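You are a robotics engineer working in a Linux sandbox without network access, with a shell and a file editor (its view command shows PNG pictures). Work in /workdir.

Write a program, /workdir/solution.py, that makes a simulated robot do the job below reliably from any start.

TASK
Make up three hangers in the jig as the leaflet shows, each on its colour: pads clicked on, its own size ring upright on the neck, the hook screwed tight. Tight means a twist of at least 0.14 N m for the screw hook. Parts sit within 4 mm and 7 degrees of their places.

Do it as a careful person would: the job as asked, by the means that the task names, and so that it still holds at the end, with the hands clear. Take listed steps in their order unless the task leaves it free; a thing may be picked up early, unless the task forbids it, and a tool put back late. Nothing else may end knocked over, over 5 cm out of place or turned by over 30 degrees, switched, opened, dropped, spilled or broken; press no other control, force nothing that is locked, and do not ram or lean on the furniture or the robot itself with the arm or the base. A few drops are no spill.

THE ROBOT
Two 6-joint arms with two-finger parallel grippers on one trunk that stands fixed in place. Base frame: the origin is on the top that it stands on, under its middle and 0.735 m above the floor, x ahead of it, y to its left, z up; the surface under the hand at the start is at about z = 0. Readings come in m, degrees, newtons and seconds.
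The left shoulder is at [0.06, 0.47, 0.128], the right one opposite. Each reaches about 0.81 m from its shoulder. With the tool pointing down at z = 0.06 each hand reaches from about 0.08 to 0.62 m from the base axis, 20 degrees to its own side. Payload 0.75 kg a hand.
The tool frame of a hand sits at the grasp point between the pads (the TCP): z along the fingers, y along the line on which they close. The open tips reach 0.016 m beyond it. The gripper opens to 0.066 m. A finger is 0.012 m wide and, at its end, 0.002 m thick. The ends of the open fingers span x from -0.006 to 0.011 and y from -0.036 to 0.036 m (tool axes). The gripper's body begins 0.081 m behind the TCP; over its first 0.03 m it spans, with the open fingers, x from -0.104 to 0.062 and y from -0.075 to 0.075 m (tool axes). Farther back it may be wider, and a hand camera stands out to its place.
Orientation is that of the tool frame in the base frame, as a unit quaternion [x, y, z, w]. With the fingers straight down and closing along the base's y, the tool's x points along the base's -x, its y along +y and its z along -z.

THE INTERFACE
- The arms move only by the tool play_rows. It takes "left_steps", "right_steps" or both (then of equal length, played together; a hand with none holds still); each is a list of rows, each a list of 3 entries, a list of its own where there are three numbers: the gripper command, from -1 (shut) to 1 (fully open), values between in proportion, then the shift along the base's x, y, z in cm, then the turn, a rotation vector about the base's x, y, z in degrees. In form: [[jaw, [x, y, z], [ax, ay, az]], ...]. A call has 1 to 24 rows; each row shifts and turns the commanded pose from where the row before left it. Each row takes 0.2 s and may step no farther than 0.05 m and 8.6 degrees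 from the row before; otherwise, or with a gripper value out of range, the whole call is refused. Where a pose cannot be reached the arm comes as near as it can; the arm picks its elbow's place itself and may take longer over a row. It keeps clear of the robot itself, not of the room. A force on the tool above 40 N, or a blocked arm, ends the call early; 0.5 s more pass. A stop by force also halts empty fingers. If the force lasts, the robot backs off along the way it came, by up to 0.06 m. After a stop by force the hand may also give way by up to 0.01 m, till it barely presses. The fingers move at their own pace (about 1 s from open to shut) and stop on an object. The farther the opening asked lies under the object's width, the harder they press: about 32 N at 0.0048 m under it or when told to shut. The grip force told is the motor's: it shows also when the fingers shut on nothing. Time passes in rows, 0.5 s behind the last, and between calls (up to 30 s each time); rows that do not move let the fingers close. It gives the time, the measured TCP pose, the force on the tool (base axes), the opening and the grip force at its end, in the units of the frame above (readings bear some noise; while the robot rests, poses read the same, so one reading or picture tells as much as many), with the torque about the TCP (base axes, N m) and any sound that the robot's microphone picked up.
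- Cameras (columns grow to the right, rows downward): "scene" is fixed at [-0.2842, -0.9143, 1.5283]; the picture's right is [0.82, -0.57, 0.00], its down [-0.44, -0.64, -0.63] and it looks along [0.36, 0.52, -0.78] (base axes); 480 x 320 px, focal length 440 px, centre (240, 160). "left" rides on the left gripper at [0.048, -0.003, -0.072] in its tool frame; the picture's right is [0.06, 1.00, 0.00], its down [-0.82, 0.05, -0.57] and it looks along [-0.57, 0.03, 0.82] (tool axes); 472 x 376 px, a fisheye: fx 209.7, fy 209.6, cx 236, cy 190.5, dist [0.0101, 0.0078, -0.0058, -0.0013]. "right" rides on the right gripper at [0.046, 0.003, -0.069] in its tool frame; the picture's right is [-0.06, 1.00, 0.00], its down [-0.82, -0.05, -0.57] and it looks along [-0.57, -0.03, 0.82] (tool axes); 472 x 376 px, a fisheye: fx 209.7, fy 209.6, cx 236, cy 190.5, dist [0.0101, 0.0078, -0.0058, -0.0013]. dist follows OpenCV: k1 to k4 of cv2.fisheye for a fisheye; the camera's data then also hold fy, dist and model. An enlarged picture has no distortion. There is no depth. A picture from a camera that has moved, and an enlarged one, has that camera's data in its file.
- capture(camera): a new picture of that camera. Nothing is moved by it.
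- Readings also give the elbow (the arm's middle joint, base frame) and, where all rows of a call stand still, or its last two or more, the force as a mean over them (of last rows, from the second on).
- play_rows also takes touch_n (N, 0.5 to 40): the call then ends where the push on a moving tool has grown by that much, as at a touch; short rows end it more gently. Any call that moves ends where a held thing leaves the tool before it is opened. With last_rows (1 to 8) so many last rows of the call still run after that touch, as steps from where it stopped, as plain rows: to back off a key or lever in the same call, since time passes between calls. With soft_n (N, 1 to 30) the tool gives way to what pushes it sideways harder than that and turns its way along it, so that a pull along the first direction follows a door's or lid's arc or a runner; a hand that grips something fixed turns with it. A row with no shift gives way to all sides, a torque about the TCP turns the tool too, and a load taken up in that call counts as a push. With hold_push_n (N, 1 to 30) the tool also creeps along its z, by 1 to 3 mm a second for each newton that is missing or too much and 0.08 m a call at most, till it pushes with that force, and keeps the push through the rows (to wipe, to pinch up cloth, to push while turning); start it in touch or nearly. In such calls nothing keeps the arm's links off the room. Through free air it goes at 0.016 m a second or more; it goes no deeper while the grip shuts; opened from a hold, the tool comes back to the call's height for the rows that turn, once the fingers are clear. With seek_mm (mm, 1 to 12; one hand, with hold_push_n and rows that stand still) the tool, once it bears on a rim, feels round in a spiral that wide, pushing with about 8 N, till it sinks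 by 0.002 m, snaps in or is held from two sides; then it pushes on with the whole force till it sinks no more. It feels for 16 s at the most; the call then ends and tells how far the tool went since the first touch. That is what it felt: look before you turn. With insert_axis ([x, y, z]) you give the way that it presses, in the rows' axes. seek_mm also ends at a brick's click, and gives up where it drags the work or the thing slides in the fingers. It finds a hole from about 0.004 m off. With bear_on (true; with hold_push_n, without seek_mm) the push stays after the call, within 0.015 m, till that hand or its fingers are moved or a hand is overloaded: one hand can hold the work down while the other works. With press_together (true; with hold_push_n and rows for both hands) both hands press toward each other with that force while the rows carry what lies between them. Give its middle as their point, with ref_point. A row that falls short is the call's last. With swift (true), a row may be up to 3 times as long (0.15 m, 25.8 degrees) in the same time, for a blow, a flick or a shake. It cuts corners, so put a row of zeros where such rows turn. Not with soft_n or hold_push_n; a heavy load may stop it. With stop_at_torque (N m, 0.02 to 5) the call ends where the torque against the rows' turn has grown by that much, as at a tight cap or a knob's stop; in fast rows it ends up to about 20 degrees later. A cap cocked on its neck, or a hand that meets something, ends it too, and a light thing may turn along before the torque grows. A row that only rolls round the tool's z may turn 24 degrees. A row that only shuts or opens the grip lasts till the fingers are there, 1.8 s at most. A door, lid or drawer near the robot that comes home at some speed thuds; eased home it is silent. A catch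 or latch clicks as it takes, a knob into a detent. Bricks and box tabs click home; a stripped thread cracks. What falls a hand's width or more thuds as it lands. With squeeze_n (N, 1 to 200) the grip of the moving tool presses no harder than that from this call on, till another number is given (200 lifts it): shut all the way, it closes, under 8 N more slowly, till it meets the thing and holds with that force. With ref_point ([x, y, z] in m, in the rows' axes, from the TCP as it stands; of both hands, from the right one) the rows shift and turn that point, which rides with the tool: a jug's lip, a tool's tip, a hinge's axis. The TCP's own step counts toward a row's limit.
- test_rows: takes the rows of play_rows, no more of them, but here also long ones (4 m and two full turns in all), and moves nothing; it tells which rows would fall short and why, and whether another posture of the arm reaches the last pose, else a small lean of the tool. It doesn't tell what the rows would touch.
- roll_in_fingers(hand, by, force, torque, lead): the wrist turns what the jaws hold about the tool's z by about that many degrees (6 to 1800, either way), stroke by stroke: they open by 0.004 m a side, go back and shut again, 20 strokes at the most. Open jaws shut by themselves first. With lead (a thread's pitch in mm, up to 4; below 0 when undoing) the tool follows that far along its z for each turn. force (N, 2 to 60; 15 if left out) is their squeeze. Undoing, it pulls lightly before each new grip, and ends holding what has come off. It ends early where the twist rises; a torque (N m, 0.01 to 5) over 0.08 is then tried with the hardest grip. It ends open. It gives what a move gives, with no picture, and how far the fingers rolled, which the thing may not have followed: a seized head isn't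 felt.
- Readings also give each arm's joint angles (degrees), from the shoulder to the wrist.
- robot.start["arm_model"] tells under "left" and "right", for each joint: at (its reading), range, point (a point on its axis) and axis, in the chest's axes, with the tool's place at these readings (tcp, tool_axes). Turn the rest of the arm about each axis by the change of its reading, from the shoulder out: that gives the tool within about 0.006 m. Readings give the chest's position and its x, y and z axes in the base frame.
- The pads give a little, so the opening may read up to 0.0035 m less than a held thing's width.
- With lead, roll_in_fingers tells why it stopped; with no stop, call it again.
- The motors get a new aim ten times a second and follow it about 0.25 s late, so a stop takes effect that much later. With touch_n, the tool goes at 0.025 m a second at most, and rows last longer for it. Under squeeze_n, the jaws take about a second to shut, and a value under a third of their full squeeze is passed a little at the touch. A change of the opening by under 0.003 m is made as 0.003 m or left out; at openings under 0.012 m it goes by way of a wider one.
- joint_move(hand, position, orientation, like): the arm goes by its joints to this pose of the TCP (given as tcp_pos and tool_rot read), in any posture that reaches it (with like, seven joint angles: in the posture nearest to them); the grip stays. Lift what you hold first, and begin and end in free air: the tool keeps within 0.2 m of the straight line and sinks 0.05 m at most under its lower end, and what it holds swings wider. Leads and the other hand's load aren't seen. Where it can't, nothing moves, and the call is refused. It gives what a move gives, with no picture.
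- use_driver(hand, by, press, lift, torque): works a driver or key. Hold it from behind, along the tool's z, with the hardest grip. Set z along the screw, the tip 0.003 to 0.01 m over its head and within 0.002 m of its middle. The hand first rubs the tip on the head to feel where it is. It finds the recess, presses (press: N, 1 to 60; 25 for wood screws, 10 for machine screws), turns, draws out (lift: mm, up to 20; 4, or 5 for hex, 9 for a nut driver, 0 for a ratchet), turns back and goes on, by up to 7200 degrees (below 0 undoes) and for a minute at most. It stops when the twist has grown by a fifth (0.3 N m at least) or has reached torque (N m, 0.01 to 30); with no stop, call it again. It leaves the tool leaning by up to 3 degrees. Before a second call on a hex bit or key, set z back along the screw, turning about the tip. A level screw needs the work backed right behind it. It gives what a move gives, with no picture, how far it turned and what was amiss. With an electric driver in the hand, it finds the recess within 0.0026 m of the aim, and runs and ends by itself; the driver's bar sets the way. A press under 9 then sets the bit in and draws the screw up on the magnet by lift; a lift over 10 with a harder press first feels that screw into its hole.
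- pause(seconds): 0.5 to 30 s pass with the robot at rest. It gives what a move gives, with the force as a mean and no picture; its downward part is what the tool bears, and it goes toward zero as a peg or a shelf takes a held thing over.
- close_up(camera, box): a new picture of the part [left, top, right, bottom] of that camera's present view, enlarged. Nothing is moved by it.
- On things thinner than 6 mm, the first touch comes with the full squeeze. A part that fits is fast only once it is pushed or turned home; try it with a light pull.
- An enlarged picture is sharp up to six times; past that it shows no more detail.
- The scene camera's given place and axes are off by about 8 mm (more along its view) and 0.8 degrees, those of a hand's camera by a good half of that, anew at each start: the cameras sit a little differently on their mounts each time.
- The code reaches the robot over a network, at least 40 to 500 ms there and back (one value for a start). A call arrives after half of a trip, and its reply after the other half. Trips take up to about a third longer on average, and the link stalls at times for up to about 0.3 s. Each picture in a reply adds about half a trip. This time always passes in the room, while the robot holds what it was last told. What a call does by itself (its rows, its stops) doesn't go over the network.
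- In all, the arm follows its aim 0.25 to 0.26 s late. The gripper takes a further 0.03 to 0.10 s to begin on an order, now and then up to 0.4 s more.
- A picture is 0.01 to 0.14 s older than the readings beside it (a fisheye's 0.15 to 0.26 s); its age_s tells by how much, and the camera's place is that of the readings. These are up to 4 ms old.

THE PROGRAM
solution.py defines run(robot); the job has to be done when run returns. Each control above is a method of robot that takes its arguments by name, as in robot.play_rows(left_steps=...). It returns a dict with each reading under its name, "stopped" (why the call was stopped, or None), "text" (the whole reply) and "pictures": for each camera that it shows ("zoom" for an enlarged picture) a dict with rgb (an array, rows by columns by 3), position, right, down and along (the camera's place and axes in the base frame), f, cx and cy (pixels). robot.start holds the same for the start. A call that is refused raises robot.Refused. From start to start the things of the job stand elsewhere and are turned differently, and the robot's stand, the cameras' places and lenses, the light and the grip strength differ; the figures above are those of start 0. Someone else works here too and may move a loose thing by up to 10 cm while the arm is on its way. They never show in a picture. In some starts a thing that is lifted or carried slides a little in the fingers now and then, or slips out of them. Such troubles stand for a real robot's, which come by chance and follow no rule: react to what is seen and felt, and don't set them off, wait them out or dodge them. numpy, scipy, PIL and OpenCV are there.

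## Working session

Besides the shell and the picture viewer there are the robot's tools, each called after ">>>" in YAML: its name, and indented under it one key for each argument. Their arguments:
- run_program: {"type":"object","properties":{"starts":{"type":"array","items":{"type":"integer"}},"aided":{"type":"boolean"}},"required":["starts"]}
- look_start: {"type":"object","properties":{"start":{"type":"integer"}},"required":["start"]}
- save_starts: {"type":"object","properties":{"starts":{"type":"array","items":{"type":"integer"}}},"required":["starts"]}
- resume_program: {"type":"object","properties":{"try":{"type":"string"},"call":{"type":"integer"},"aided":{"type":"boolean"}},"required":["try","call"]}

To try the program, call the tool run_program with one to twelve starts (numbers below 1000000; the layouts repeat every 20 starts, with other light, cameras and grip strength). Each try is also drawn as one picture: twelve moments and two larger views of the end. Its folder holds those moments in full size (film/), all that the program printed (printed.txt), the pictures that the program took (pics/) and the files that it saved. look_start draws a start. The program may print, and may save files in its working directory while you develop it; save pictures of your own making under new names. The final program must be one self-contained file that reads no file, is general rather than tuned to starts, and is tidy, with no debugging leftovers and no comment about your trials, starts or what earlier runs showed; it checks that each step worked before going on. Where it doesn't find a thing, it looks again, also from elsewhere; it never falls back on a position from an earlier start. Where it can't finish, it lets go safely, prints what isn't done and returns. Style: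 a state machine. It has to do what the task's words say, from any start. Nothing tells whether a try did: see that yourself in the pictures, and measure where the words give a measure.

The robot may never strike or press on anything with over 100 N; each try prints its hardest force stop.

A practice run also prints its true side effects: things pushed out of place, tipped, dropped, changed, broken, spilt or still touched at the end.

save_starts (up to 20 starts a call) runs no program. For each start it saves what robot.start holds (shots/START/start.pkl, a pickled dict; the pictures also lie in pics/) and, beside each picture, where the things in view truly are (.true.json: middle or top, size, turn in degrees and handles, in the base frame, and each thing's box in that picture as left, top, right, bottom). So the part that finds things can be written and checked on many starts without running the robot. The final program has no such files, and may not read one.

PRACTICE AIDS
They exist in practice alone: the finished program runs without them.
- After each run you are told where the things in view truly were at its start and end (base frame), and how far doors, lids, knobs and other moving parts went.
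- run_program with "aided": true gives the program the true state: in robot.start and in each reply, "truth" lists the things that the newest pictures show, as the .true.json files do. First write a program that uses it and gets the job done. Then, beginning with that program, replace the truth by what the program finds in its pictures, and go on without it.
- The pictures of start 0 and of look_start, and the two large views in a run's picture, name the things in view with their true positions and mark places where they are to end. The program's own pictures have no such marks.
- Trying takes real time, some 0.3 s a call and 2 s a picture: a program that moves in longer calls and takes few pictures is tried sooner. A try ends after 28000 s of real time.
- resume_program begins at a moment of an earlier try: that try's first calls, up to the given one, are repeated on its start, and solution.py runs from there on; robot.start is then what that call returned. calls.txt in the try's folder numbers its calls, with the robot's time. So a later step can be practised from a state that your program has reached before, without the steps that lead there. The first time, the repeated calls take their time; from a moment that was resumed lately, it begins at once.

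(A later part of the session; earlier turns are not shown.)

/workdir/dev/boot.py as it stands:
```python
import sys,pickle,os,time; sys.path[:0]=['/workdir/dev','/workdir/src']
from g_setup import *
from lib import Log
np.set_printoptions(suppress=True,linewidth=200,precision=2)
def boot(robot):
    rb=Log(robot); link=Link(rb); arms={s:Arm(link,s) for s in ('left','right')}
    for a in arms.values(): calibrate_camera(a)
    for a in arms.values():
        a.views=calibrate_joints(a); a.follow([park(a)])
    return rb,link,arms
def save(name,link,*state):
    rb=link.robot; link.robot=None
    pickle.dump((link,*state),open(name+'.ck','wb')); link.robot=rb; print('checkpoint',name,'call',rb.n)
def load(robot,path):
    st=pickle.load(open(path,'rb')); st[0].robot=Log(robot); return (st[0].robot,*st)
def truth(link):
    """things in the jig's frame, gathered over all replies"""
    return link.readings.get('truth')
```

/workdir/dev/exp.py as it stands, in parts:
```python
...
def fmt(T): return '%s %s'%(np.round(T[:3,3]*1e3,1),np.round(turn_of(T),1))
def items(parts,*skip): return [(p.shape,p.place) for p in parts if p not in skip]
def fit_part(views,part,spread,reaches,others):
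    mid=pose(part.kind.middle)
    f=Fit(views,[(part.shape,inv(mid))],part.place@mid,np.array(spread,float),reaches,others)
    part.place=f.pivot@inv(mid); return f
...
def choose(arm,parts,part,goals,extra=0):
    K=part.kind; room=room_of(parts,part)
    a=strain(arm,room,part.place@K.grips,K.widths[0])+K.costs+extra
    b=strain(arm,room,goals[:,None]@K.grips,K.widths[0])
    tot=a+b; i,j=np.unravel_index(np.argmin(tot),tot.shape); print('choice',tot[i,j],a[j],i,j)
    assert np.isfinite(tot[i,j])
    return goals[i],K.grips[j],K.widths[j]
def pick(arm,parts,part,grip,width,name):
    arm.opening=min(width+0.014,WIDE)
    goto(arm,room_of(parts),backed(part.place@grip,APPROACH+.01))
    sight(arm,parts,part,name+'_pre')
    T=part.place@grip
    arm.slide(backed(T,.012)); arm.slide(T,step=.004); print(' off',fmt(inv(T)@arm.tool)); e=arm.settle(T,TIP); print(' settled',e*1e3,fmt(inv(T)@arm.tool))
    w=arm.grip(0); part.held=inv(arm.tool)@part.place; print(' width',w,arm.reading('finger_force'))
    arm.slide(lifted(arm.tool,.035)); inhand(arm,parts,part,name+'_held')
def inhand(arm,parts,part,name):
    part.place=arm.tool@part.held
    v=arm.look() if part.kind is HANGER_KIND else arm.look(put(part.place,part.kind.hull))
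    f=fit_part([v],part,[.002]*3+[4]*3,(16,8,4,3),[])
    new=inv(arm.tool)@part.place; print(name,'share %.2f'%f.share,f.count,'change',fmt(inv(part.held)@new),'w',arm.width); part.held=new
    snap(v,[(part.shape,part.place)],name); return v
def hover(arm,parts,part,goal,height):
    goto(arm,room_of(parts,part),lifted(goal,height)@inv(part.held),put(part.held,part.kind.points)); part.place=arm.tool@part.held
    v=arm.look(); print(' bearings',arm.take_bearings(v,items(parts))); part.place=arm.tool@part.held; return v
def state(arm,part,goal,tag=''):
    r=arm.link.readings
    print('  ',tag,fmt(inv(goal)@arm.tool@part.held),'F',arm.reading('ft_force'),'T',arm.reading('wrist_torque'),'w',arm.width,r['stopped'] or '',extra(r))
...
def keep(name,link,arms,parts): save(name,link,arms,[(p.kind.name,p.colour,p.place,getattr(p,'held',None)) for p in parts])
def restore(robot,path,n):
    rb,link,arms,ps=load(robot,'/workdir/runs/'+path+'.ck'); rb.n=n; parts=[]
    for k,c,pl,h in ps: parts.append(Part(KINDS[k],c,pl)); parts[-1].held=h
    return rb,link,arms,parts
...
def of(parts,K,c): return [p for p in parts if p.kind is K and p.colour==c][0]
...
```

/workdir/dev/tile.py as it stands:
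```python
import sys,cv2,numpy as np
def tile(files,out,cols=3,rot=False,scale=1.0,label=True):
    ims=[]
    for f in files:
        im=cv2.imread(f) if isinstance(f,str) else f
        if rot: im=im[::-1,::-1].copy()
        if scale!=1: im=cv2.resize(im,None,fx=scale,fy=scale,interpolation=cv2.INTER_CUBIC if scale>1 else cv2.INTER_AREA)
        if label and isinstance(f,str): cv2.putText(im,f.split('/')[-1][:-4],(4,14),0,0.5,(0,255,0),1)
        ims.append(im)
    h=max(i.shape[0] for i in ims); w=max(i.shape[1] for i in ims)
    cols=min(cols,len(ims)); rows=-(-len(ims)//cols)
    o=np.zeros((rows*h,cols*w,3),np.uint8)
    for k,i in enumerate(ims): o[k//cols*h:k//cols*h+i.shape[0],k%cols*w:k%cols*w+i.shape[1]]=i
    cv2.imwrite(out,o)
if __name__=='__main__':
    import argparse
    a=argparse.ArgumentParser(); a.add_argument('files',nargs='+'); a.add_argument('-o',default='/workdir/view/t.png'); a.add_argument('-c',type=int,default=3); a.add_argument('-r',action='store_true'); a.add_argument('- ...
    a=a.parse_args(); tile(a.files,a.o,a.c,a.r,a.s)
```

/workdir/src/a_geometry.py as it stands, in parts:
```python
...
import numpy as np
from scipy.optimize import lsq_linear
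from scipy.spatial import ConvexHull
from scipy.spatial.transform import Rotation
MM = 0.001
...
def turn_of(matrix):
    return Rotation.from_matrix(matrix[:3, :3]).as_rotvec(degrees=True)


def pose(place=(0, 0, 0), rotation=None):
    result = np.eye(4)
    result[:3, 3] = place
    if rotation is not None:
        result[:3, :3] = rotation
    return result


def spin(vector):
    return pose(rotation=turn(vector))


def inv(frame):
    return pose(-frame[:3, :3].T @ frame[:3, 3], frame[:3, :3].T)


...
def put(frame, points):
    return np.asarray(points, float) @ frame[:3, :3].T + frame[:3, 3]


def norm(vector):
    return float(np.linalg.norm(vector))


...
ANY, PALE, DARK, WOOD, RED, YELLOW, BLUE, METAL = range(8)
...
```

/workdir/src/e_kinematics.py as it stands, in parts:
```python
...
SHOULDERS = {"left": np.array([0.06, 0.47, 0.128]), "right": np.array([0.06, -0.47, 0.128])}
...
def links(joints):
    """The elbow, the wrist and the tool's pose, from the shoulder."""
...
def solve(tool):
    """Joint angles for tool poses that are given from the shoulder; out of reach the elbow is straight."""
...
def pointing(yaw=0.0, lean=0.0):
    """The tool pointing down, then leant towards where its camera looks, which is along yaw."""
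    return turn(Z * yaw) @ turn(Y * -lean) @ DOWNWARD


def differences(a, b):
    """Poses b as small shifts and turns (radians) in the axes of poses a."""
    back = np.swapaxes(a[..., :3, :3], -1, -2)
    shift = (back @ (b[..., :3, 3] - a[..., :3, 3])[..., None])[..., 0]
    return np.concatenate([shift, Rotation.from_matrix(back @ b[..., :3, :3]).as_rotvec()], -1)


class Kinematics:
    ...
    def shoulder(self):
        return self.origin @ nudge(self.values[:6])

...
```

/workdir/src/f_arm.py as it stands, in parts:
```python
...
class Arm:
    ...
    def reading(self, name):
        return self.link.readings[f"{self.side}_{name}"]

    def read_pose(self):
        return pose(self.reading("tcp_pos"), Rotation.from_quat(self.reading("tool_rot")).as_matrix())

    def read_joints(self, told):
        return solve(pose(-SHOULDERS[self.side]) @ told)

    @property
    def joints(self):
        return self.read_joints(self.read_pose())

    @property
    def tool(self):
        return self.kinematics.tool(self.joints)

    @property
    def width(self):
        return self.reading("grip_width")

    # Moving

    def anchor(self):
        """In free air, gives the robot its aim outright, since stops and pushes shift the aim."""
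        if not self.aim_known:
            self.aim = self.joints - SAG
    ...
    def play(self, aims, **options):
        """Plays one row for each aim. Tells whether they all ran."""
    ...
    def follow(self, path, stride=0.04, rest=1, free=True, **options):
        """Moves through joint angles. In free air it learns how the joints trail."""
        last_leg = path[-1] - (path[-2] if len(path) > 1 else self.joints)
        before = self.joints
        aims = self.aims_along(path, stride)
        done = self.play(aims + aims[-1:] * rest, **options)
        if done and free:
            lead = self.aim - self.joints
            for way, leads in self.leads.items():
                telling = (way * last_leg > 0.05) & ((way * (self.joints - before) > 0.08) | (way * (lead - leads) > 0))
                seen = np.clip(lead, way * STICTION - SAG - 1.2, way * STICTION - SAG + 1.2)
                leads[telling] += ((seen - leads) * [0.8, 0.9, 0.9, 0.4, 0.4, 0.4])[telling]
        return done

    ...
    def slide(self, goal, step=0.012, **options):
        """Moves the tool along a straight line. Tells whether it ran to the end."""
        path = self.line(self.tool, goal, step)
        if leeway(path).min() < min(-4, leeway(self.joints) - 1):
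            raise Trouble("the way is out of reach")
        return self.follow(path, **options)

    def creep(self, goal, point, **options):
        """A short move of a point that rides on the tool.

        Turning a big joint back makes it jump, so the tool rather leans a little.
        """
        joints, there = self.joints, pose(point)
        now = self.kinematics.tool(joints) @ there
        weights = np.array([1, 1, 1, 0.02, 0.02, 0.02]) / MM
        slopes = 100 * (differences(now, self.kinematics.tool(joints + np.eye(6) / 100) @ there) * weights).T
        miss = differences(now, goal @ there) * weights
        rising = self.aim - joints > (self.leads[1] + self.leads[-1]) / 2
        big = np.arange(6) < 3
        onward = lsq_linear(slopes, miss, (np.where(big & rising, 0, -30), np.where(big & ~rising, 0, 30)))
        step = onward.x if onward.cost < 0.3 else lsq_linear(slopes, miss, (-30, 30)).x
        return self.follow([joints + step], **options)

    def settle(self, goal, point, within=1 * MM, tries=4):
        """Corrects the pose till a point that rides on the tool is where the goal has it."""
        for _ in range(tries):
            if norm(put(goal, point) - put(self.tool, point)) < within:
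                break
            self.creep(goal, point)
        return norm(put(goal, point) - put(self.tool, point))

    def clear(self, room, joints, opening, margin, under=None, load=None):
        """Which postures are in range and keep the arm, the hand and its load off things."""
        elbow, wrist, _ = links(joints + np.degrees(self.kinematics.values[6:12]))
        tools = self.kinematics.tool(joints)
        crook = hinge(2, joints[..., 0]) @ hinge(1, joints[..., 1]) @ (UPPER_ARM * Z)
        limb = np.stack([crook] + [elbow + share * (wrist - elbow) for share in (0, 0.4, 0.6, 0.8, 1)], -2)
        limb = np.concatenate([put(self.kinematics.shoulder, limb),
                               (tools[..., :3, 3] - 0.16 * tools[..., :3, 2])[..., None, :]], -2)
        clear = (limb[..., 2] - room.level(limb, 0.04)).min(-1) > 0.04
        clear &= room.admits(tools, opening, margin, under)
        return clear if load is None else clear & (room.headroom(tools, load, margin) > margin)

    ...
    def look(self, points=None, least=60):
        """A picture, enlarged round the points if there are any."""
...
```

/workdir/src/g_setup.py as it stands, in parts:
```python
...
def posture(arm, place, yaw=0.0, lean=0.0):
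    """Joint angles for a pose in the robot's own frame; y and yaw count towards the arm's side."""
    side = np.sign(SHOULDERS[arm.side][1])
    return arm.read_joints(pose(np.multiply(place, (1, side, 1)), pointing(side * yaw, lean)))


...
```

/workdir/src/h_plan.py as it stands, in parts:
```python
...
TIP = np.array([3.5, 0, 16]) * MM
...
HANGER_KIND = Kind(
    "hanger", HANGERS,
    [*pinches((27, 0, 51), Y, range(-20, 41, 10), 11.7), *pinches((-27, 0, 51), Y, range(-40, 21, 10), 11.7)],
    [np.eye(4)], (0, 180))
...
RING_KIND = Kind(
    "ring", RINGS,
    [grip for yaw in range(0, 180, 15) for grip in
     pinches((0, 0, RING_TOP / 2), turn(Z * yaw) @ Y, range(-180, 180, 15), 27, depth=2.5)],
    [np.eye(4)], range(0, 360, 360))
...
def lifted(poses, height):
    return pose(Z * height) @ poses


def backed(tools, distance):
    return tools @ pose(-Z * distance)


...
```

```bash
cd /workdir && python3 - <<'E'
s=open('src/f_arm.py').read()
s=s.replace('''    def read_joints(self, told):
        return solve(pose(-SHOULDERS[self.side]) @ told)

    @property
    def joints(self):
        return self.read_joints(self.read_pose())
''','''    @property
    def joints(self):
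        """The joint readings, made finer by the reading of the tool's pose."""
        joints = np.delete(self.reading("joint angles"), 2) * self.signs
        tool = links(joints)[2]
        weights = np.array([1e4] * 3 + [1e3] * 3)
        slopes = 100 * differences(tool, links(joints + np.eye(6) / 100)[2]) * weights
        miss = differences(tool, pose(-SHOULDERS[self.side]) @ self.read_pose()) * weights
        return joints + np.linalg.solve(slopes @ slopes.T + np.eye(6) * 1100, slopes @ miss)
''')
s=s.replace("[0.8, 0.9, 0.9, 0.4, 0.4, 0.4]","[0.4, 0.5, 0.4, 0.15, 0.15, 0.15]")
a=s.index("    def creep("); b=s.index("    def clear(")
s=s[:a]+'''    def shift(self, way, **options):
        """Moves the aim by a vector of the world, leaving the joints to trail as they do."""
        told = links(self.aim)[2]
        way = self.kinematics.shoulder[:3, :3].T @ way
        count = math.ceil(norm(way) / (4 * MM))
        return self.play([solve(pose(way * k / count) @ told) for k in range(1, count + 1)], **options)

    def point_at(self, target, point, within, tries=6):
        """Brings a point that rides on the tool over a target. The wrist does it, as the big joints stick."""
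        for attempt in range(tries + 1):
            joints = self.joints
            now = put(self.tool, point)
            miss = (target - now)[:2]
            if norm(miss) < within or attempt == tries:
                return norm(miss)
            tools = self.kinematics.tool(joints + np.eye(6)[3:5] / 100)
            slopes = 100 * (tools[:, :2, :3] @ point + tools[:, :2, 3] - now[:2]) / MM
            step = np.linalg.solve(slopes @ slopes.T + 0.2 * np.eye(2), slopes @ miss / MM)
            roll = -step[0] * math.cos(math.radians(joints[4]))
            self.play([self.aim + 0.9 * np.array([0, 0, 0, *step, roll])])

'''+s[b:]
open('src/f_arm.py','w').write(s)
s=open('src/g_setup.py').read()
s=s.replace("arm.read_joints(pose(np.multiply(place, (1, side, 1)), pointing(side * yaw, lean)))","solve(pose(np.multiply(place, (1, side, 1)) - SHOULDERS[arm.side], pointing(side * yaw, lean)))")
open('src/g_setup.py','w').write(s)
s=open('src/a_geometry.py').read()
open('src/a_geometry.py','w').write(s.replace("from scipy.optimize import lsq_linear\n",""))
s=open('dev/exp.py').read()
s=s.replace("arm.slide(backed(T,.012)); arm.slide(T,step=.004); print(' off',fmt(inv(T)@arm.tool)); e=arm.settle(T,TIP); print(' settled',e*1e3,fmt(inv(T)@arm.tool))",
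 "arm.slide(backed(T,.012)); arm.slide(T,step=.004); print(' off',fmt(inv(T)@arm.tool))")
s=s.replace("w=arm.grip(0); part.held","w=arm.grip(0); w=arm.grip(max(w-.0052,0)); part.held")
open('dev/exp.py','w').write(s)
E
cat > solution.py <<'E'
import sys; sys.path.insert(0,'/workdir/dev')
from exp import *
def run(robot):
    rb,link,arms,parts=restore(robot,'012_start15/hangers',110); L,R=arms['left'],arms['right']
    h=of(parts,HANGER_KIND,BLUE); p=of(parts,RING_KIND,BLUE)
    goal,grip,w=choose(R,parts,p,h.place@pose(Z*COLLAR_TOP*MM)@np.array([spin(Z*a) for a in range(0,360,15)]))
    pick(R,parts,p,grip,w,'ring')
    v=hover(R,parts,p,goal,.04); v=inhand(R,parts,p,'ring_over')
    f=fit_part([R.look()],h,[.001,.001,.0003,1,.1,.3],(6,3),items(parts,h)); print('hanger',f.share,fmt(h.place))
    goal=h.place@pose(Z*COLLAR_TOP*MM); goal=goal@spin(Z*turn_of(inv(goal)@p.place)[2])
    T=goal@inv(p.held); pt=p.held[:3,3]; keep('ring',link,arms,parts)
    rng=np.random.default_rng(0)
    for k in range(7):
        R.slide(lifted(T,.035)); R.slide(lifted(T,.022),step=.005); state(R,p,goal,'over')
        n=rb.n; e=R.point_at(goal[:3,3],pt,.0004); state(R,p,goal,'aimed %d'%(rb.n-n))
        R.shift(-Z*(put(inv(goal)@R.tool,pt)[2]-.012)); state(R,p,goal,'IN')
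        R.shift(Z*.015)
    for off in ((2,0),(0,2),(-1.5,-1.5)):
        R.slide(lifted(T,.035)); R.slide(lifted(T,.021),step=.005); R.point_at(goal[:3,3]+np.r_[off,0]*MM,pt,.0005); state(R,p,goal,'aimed')
        t=link.readings['time']; R.play([R.aim]*2,hold_push_n=5,seek_mm=4,insert_axis=[0,0,-1]); state(R,p,goal,'SEEK %.1f'%(link.readings['time']-t))
        R.shift(Z*.03); R.anchor(); inhand(R,parts,p,'after'); T=goal@inv(p.held); pt=p.held[:3,3]
E
```

```text
(no output)
```

>>> resume_program:
  try: "012_start15"
  call: 110

```text
start 15: the program ran to its end; ended at 298 s after 97 calls; force stops 0; side effects: hanger blue ring is still touched; picture: runs/016_start15/film.png
truly, at the start (base frame, m): yellow hanger middle [0.37, 0.267, 0.055], turned 0.0 degrees; yellow size ring middle [0.544, -0.257, 0.014], turned -134.0 degrees; red hanger middle [0.37, 0.329, 0.055], turned 0.0 degrees; red size ring middle [0.511, -0.064, 0.019], turned -35.0 degrees; blue hanger middle [0.316, 0.175, 0.055], turned -6.0 degrees; blue size ring middle [0.355, -0.457, 0.008], turned -109.0 degrees; screw hook middle [0.254, -0.324, 0.018], turned -75.0 degrees; shoulder pad middle [0.255, -0.22, 0.022], turned -90.0 degrees; shoulder pad middle [0.211, -0.104, 0.022], turned 104.0 degrees; screw hook middle [0.485, -0.293, 0.056], turned -55.0 degrees; shoulder pad middle [0.195, -0.282, 0.017], turned -123.0 degrees; shoulder pad middle [0.45, -0.374, 0.022], turned 89.0 degrees; screw hook middle [0.322, -0.21, 0.018], turned 146.0 degrees; shoulder pad middle [0.25, -0.417, 0.022], turned 76.0 degrees; shoulder pad middle [0.365, -0.366, 0.022], turned -15.0 degrees; hanger jig middle [0.37, -0.01, 0.027], turned -90.0 degrees
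truly, at the end (base frame, m): yellow hanger middle [0.29, -0.01, 0.075], turned -90.0 degrees; yellow size ring middle [0.544, -0.257, 0.014], turned -134.0 degrees; red hanger middle [0.37, -0.011, 0.075], turned 90.0 degrees; red size ring middle [0.511, -0.064, 0.019], turned -35.0 degrees; blue hanger middle [0.45, -0.009, 0.075], turned 90.0 degrees; blue size ring middle [0.44, 0.0, 0.142], turned 47.0 degrees; screw hook middle [0.254, -0.324, 0.018], turned -75.0 degrees; shoulder pad middle [0.255, -0.22, 0.022], turned -90.0 degrees; shoulder pad middle [0.211, -0.104, 0.022], turned 104.0 degrees; screw hook middle [0.485, -0.293, 0.056], turned -55.0 degrees; shoulder pad middle [0.195, -0.282, 0.017], turned -123.0 degrees; shoulder pad middle [0.45, -0.374, 0.022], turned 89.0 degrees; screw hook middle [0.322, -0.21, 0.018], turned 146.0 degrees; shoulder pad middle [0.25, -0.417, 0.022], turned 76.0 degrees; shoulder pad middle [0.365, -0.366, 0.022], turned -15.0 degrees; hanger jig middle [0.37, -0.01, 0.027], turned -90.0 degrees
[ 0.9  0.8 16.9] [ 0.3 -0.7  0.1] F [5.7, 8.8, 3.2] T [-0.07, 0.08, 0.0] w 0.0249  []
   over [-0.5  0.3 19.3] [0.1 0.4 0. ] F [9.3, 12.4, 2.6] T [-0.04, 0.15, 0.02] w 0.0249  []
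   aimed 0 [-0.5  0.3 19.3] [0.1 0.4 0. ] F [9.3, 12.4, 2.6] T [-0.04, 0.15, 0.02] w 0.0249  []
   IN [-1.3  0.2 11.2] [ 0.1  0.5 -0. ] F [10.1, 12.5, 1.7] T [-0.06, 0.12, 0.0] w 0.0249  []
   over [ 0.2  0.2 20.3] [-0.1  0.1  0.1] F [10.4, 12.7, 3.2] T [-0.1, 0.09, 0.0] w 0.0249  []
   aimed 0 [ 0.2  0.2 20.3] [-0.1  0.1  0.1] F [10.4, 12.7, 3.2] T [-0.1, 0.09, 0.0] w 0.0249  []
   IN [-0.4  0.8 10.9] [-0.1  0.2  0.1] F [10.5, 12.8, 2.0] T [-0.09, 0.13, 0.0] w 0.0249  []
   over [-1.8 -1.1 20. ] [-0.1  0.2  0. ] F [10.2, 12.4, 2.4] T [-0.08, 0.12, 0.01] w 0.0249  []
   aimed 6 [ 0.5 -0.5 25.4] [ 0.5 -0.7 -0.2] F [7.6, 10.3, 2.9] T [-0.09, 0.13, 0.01] w 0.0249  []
   IN [ 1.1 -0.4 16.7] [ 0.6 -1.3 -0.2] F [9.2, 10.5, 6.1] T [-0.1, 0.12, 0.01] w 0.0246  []
   over [ 0.1 -1.  19.2] [-0.1  0.2 -0.1] F [9.2, 10.6, 1.7] T [-0.12, 0.02, -0.01] w 0.0246  []
   aimed 6 [ 0.  -0.5 22.7] [-0.3 -0.2 -0.1] F [4.2, 4.0, 0.2] T [-0.08, 0.11, 0.0] w 0.0246  []
   IN [ 1.4 -0.7 16.7] [-0.4 -0.8  0.2] F [9.0, 10.1, 6.0] T [-0.12, 0.18, 0.04] w 0.0246  []
   aimed [ 1.  -1.5 21.9] [-0.3 -0.5 -0.3] F [1.1, 1.2, -1.6] T [0.04, 0.01, -0.03] w 0.0246  []
   SEEK 18.0 [ 3.9 -5.2 16.7] [-0.3 -3.3 -0.5] F [-5.2, -8.3, 8.0] T [0.07, 0.08, -0.02] w 0.0242  ['the right tool went since the first touch: [0.0032, -0.0019, -0.0006]']
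after share 0.77 181 change [-0.9  0.2  0.4] [0.7 4.  2.3] w 0.0242
   aimed [ 1.4  1.1 23.5] [ 0.2 -0.6  0. ] F [3.1, 3.0, -1.0] T [0.14, -0.03, -0.01] w 0.0242  []
   SEEK 8.1 [-0.9 -1.7  1. ] [-0.3 -1.9  0.3] F [-4.6, -4.9, -1.0] T [-0.03, 0.08, 0.02] w 0.0242 stopped in row 2 (right hand): it sank and bears again, or is held from two sides; the commanded pose is now the measured one ['the right tool went since the first touch: [-0.0006, -0.004, -0.0162]', 'stopped in row 2 (right hand): it sank and bears again, or is held from two sides; the commanded pose is now the measured one']
after share 0.82 178 change [-0.2  0.1  0. ] [0.3 1.1 2.5] w 0.0242
   aimed [-2.   0.3 20. ] [-0.   0.7 -0.2] F [8.5, 10.8, 1.8] T [-0.05, 0.08, 0.0] w 0.0242  []
   SEEK 18.0 [ 3.4 -6.  16.8] [-0.4 -2.1 -1.7] F [4.7, 0.6, 11.8] T [-0.2, 0.01, -0.05] w 0.0242  ['the right tool went since the first touch: [0.0072, -0.0007, -0.0003]']
after share 0.87 172 change [-0.1  0.  -0.1] [0.  0.1 0.9] w 0.0242
```

```bash
cd /workdir && head -n 24 runs/016_start15/printed.txt; cd dev;  python3 tile.py ../runs/016_start15/v*.png -c 6 -s .55
```

```text
choice 1.3398785651981966 0.4417651875818537 21 541
ring_pre True share 0.95 195 [ -14.1 -446.6    0.1] [  -0.     0.2 -108.6]
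 off [ 0.9 -0.   0.2] [-0.1  0.2 -0.3]
 width 0.0251 27.3
ring_held share 0.91 196 change [0.  0.  0.1] [ 0.1 -0.1 -0.2] w 0.0251
 bearings True
ring_over share 0.83 197 change [-0.1  0.1 -0.2] [0.1 0.  0.3] w 0.0251
hanger 0.7108433734939759 [79.3  0.6 30. ] [ 0.7  0.7 89.8]
checkpoint ring call 123
   over [-1.3  0.1 17. ] [0.2 0.5 0. ] F [8.5, 10.7, 5.4] T [-0.12, 0.1, -0.03] w 0.0249  []
   aimed 6 [-2.6  0.7 16.3] [ 0.3  0.7 -0.2] F [-5.0, -6.1, -2.3] T [0.08, -0.15, -0.01] w 0.0249  []
   IN [-1.2  0.9 15.1] [ 0.4  0.3 -0.1] F [5.0, 6.8, 2.0] T [-0.13, 0.06, 0.02] w 0.0249  []
   over [-0.2 -1.  11.4] [-0.2  1.  -0.2] F [11.0, 12.3, 2.0] T [-0.1, 0.13, 0.03] w 0.0249  []
   aimed 5 [ 0.1 -0.  11.8] [-0.1  0.7 -0.2] F [10.4, 12.5, 3.1] T [-0.09, 0.16, 0.02] w 0.0249  []
   IN [ 0.1 -0.1 11.9] [-0.1  0.7 -0.2] F [10.3, 11.4, 1.7] T [-0.07, 0.15, -0.01] w 0.0249  []
   over [-0.9  1.  16.3] [0.1 0.5 0.2] F [10.9, 13.2, 2.9] T [-0.07, 0.11, 0.0] w 0.0249  []
   aimed 3 [-0.1 -0.  20.8] [-0.   0.  -0.1] F [2.4, 2.5, 0.7] T [-0.06, -0.02, -0.03] w 0.0249  []
   IN [ 0.9  0.8 16.9] [ 0.3 -0.7  0.1] F [5.7, 8.8, 3.2] T [-0.07, 0.08, 0.0] w 0.0249  []
   over [-0.5  0.3 19.3] [0.1 0.4 0. ] F [9.3, 12.4, 2.6] T [-0.04, 0.15, 0.02] w 0.0249  []
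   aimed 0 [-0.5  0.3 19.3] [0.1 0.4 0. ] F [9.3, 12.4, 2.6] T [-0.04, 0.15, 0.02] w 0.0249  []
   IN [-1.3  0.2 11.2] [ 0.1  0.5 -0. ] F [10.1, 12.5, 1.7] T [-0.06, 0.12, 0.0] w 0.0249  []
   over [ 0.2  0.2 20.3] [-0.1  0.1  0.1] F [10.4, 12.7, 3.2] T [-0.1, 0.09, 0.0] w 0.0249  []
   aimed 0 [ 0.2  0.2 20.3] [-0.1  0.1  0.1] F [10.4, 12.7, 3.2] T [-0.1, 0.09, 0.0] w 0.0249  []
   IN [-0.4  0.8 10.9] [-0.1  0.2  0.1] F [10.5, 12.8, 2.0] T [-0.09, 0.13, 0.0] w 0.0249  []
```

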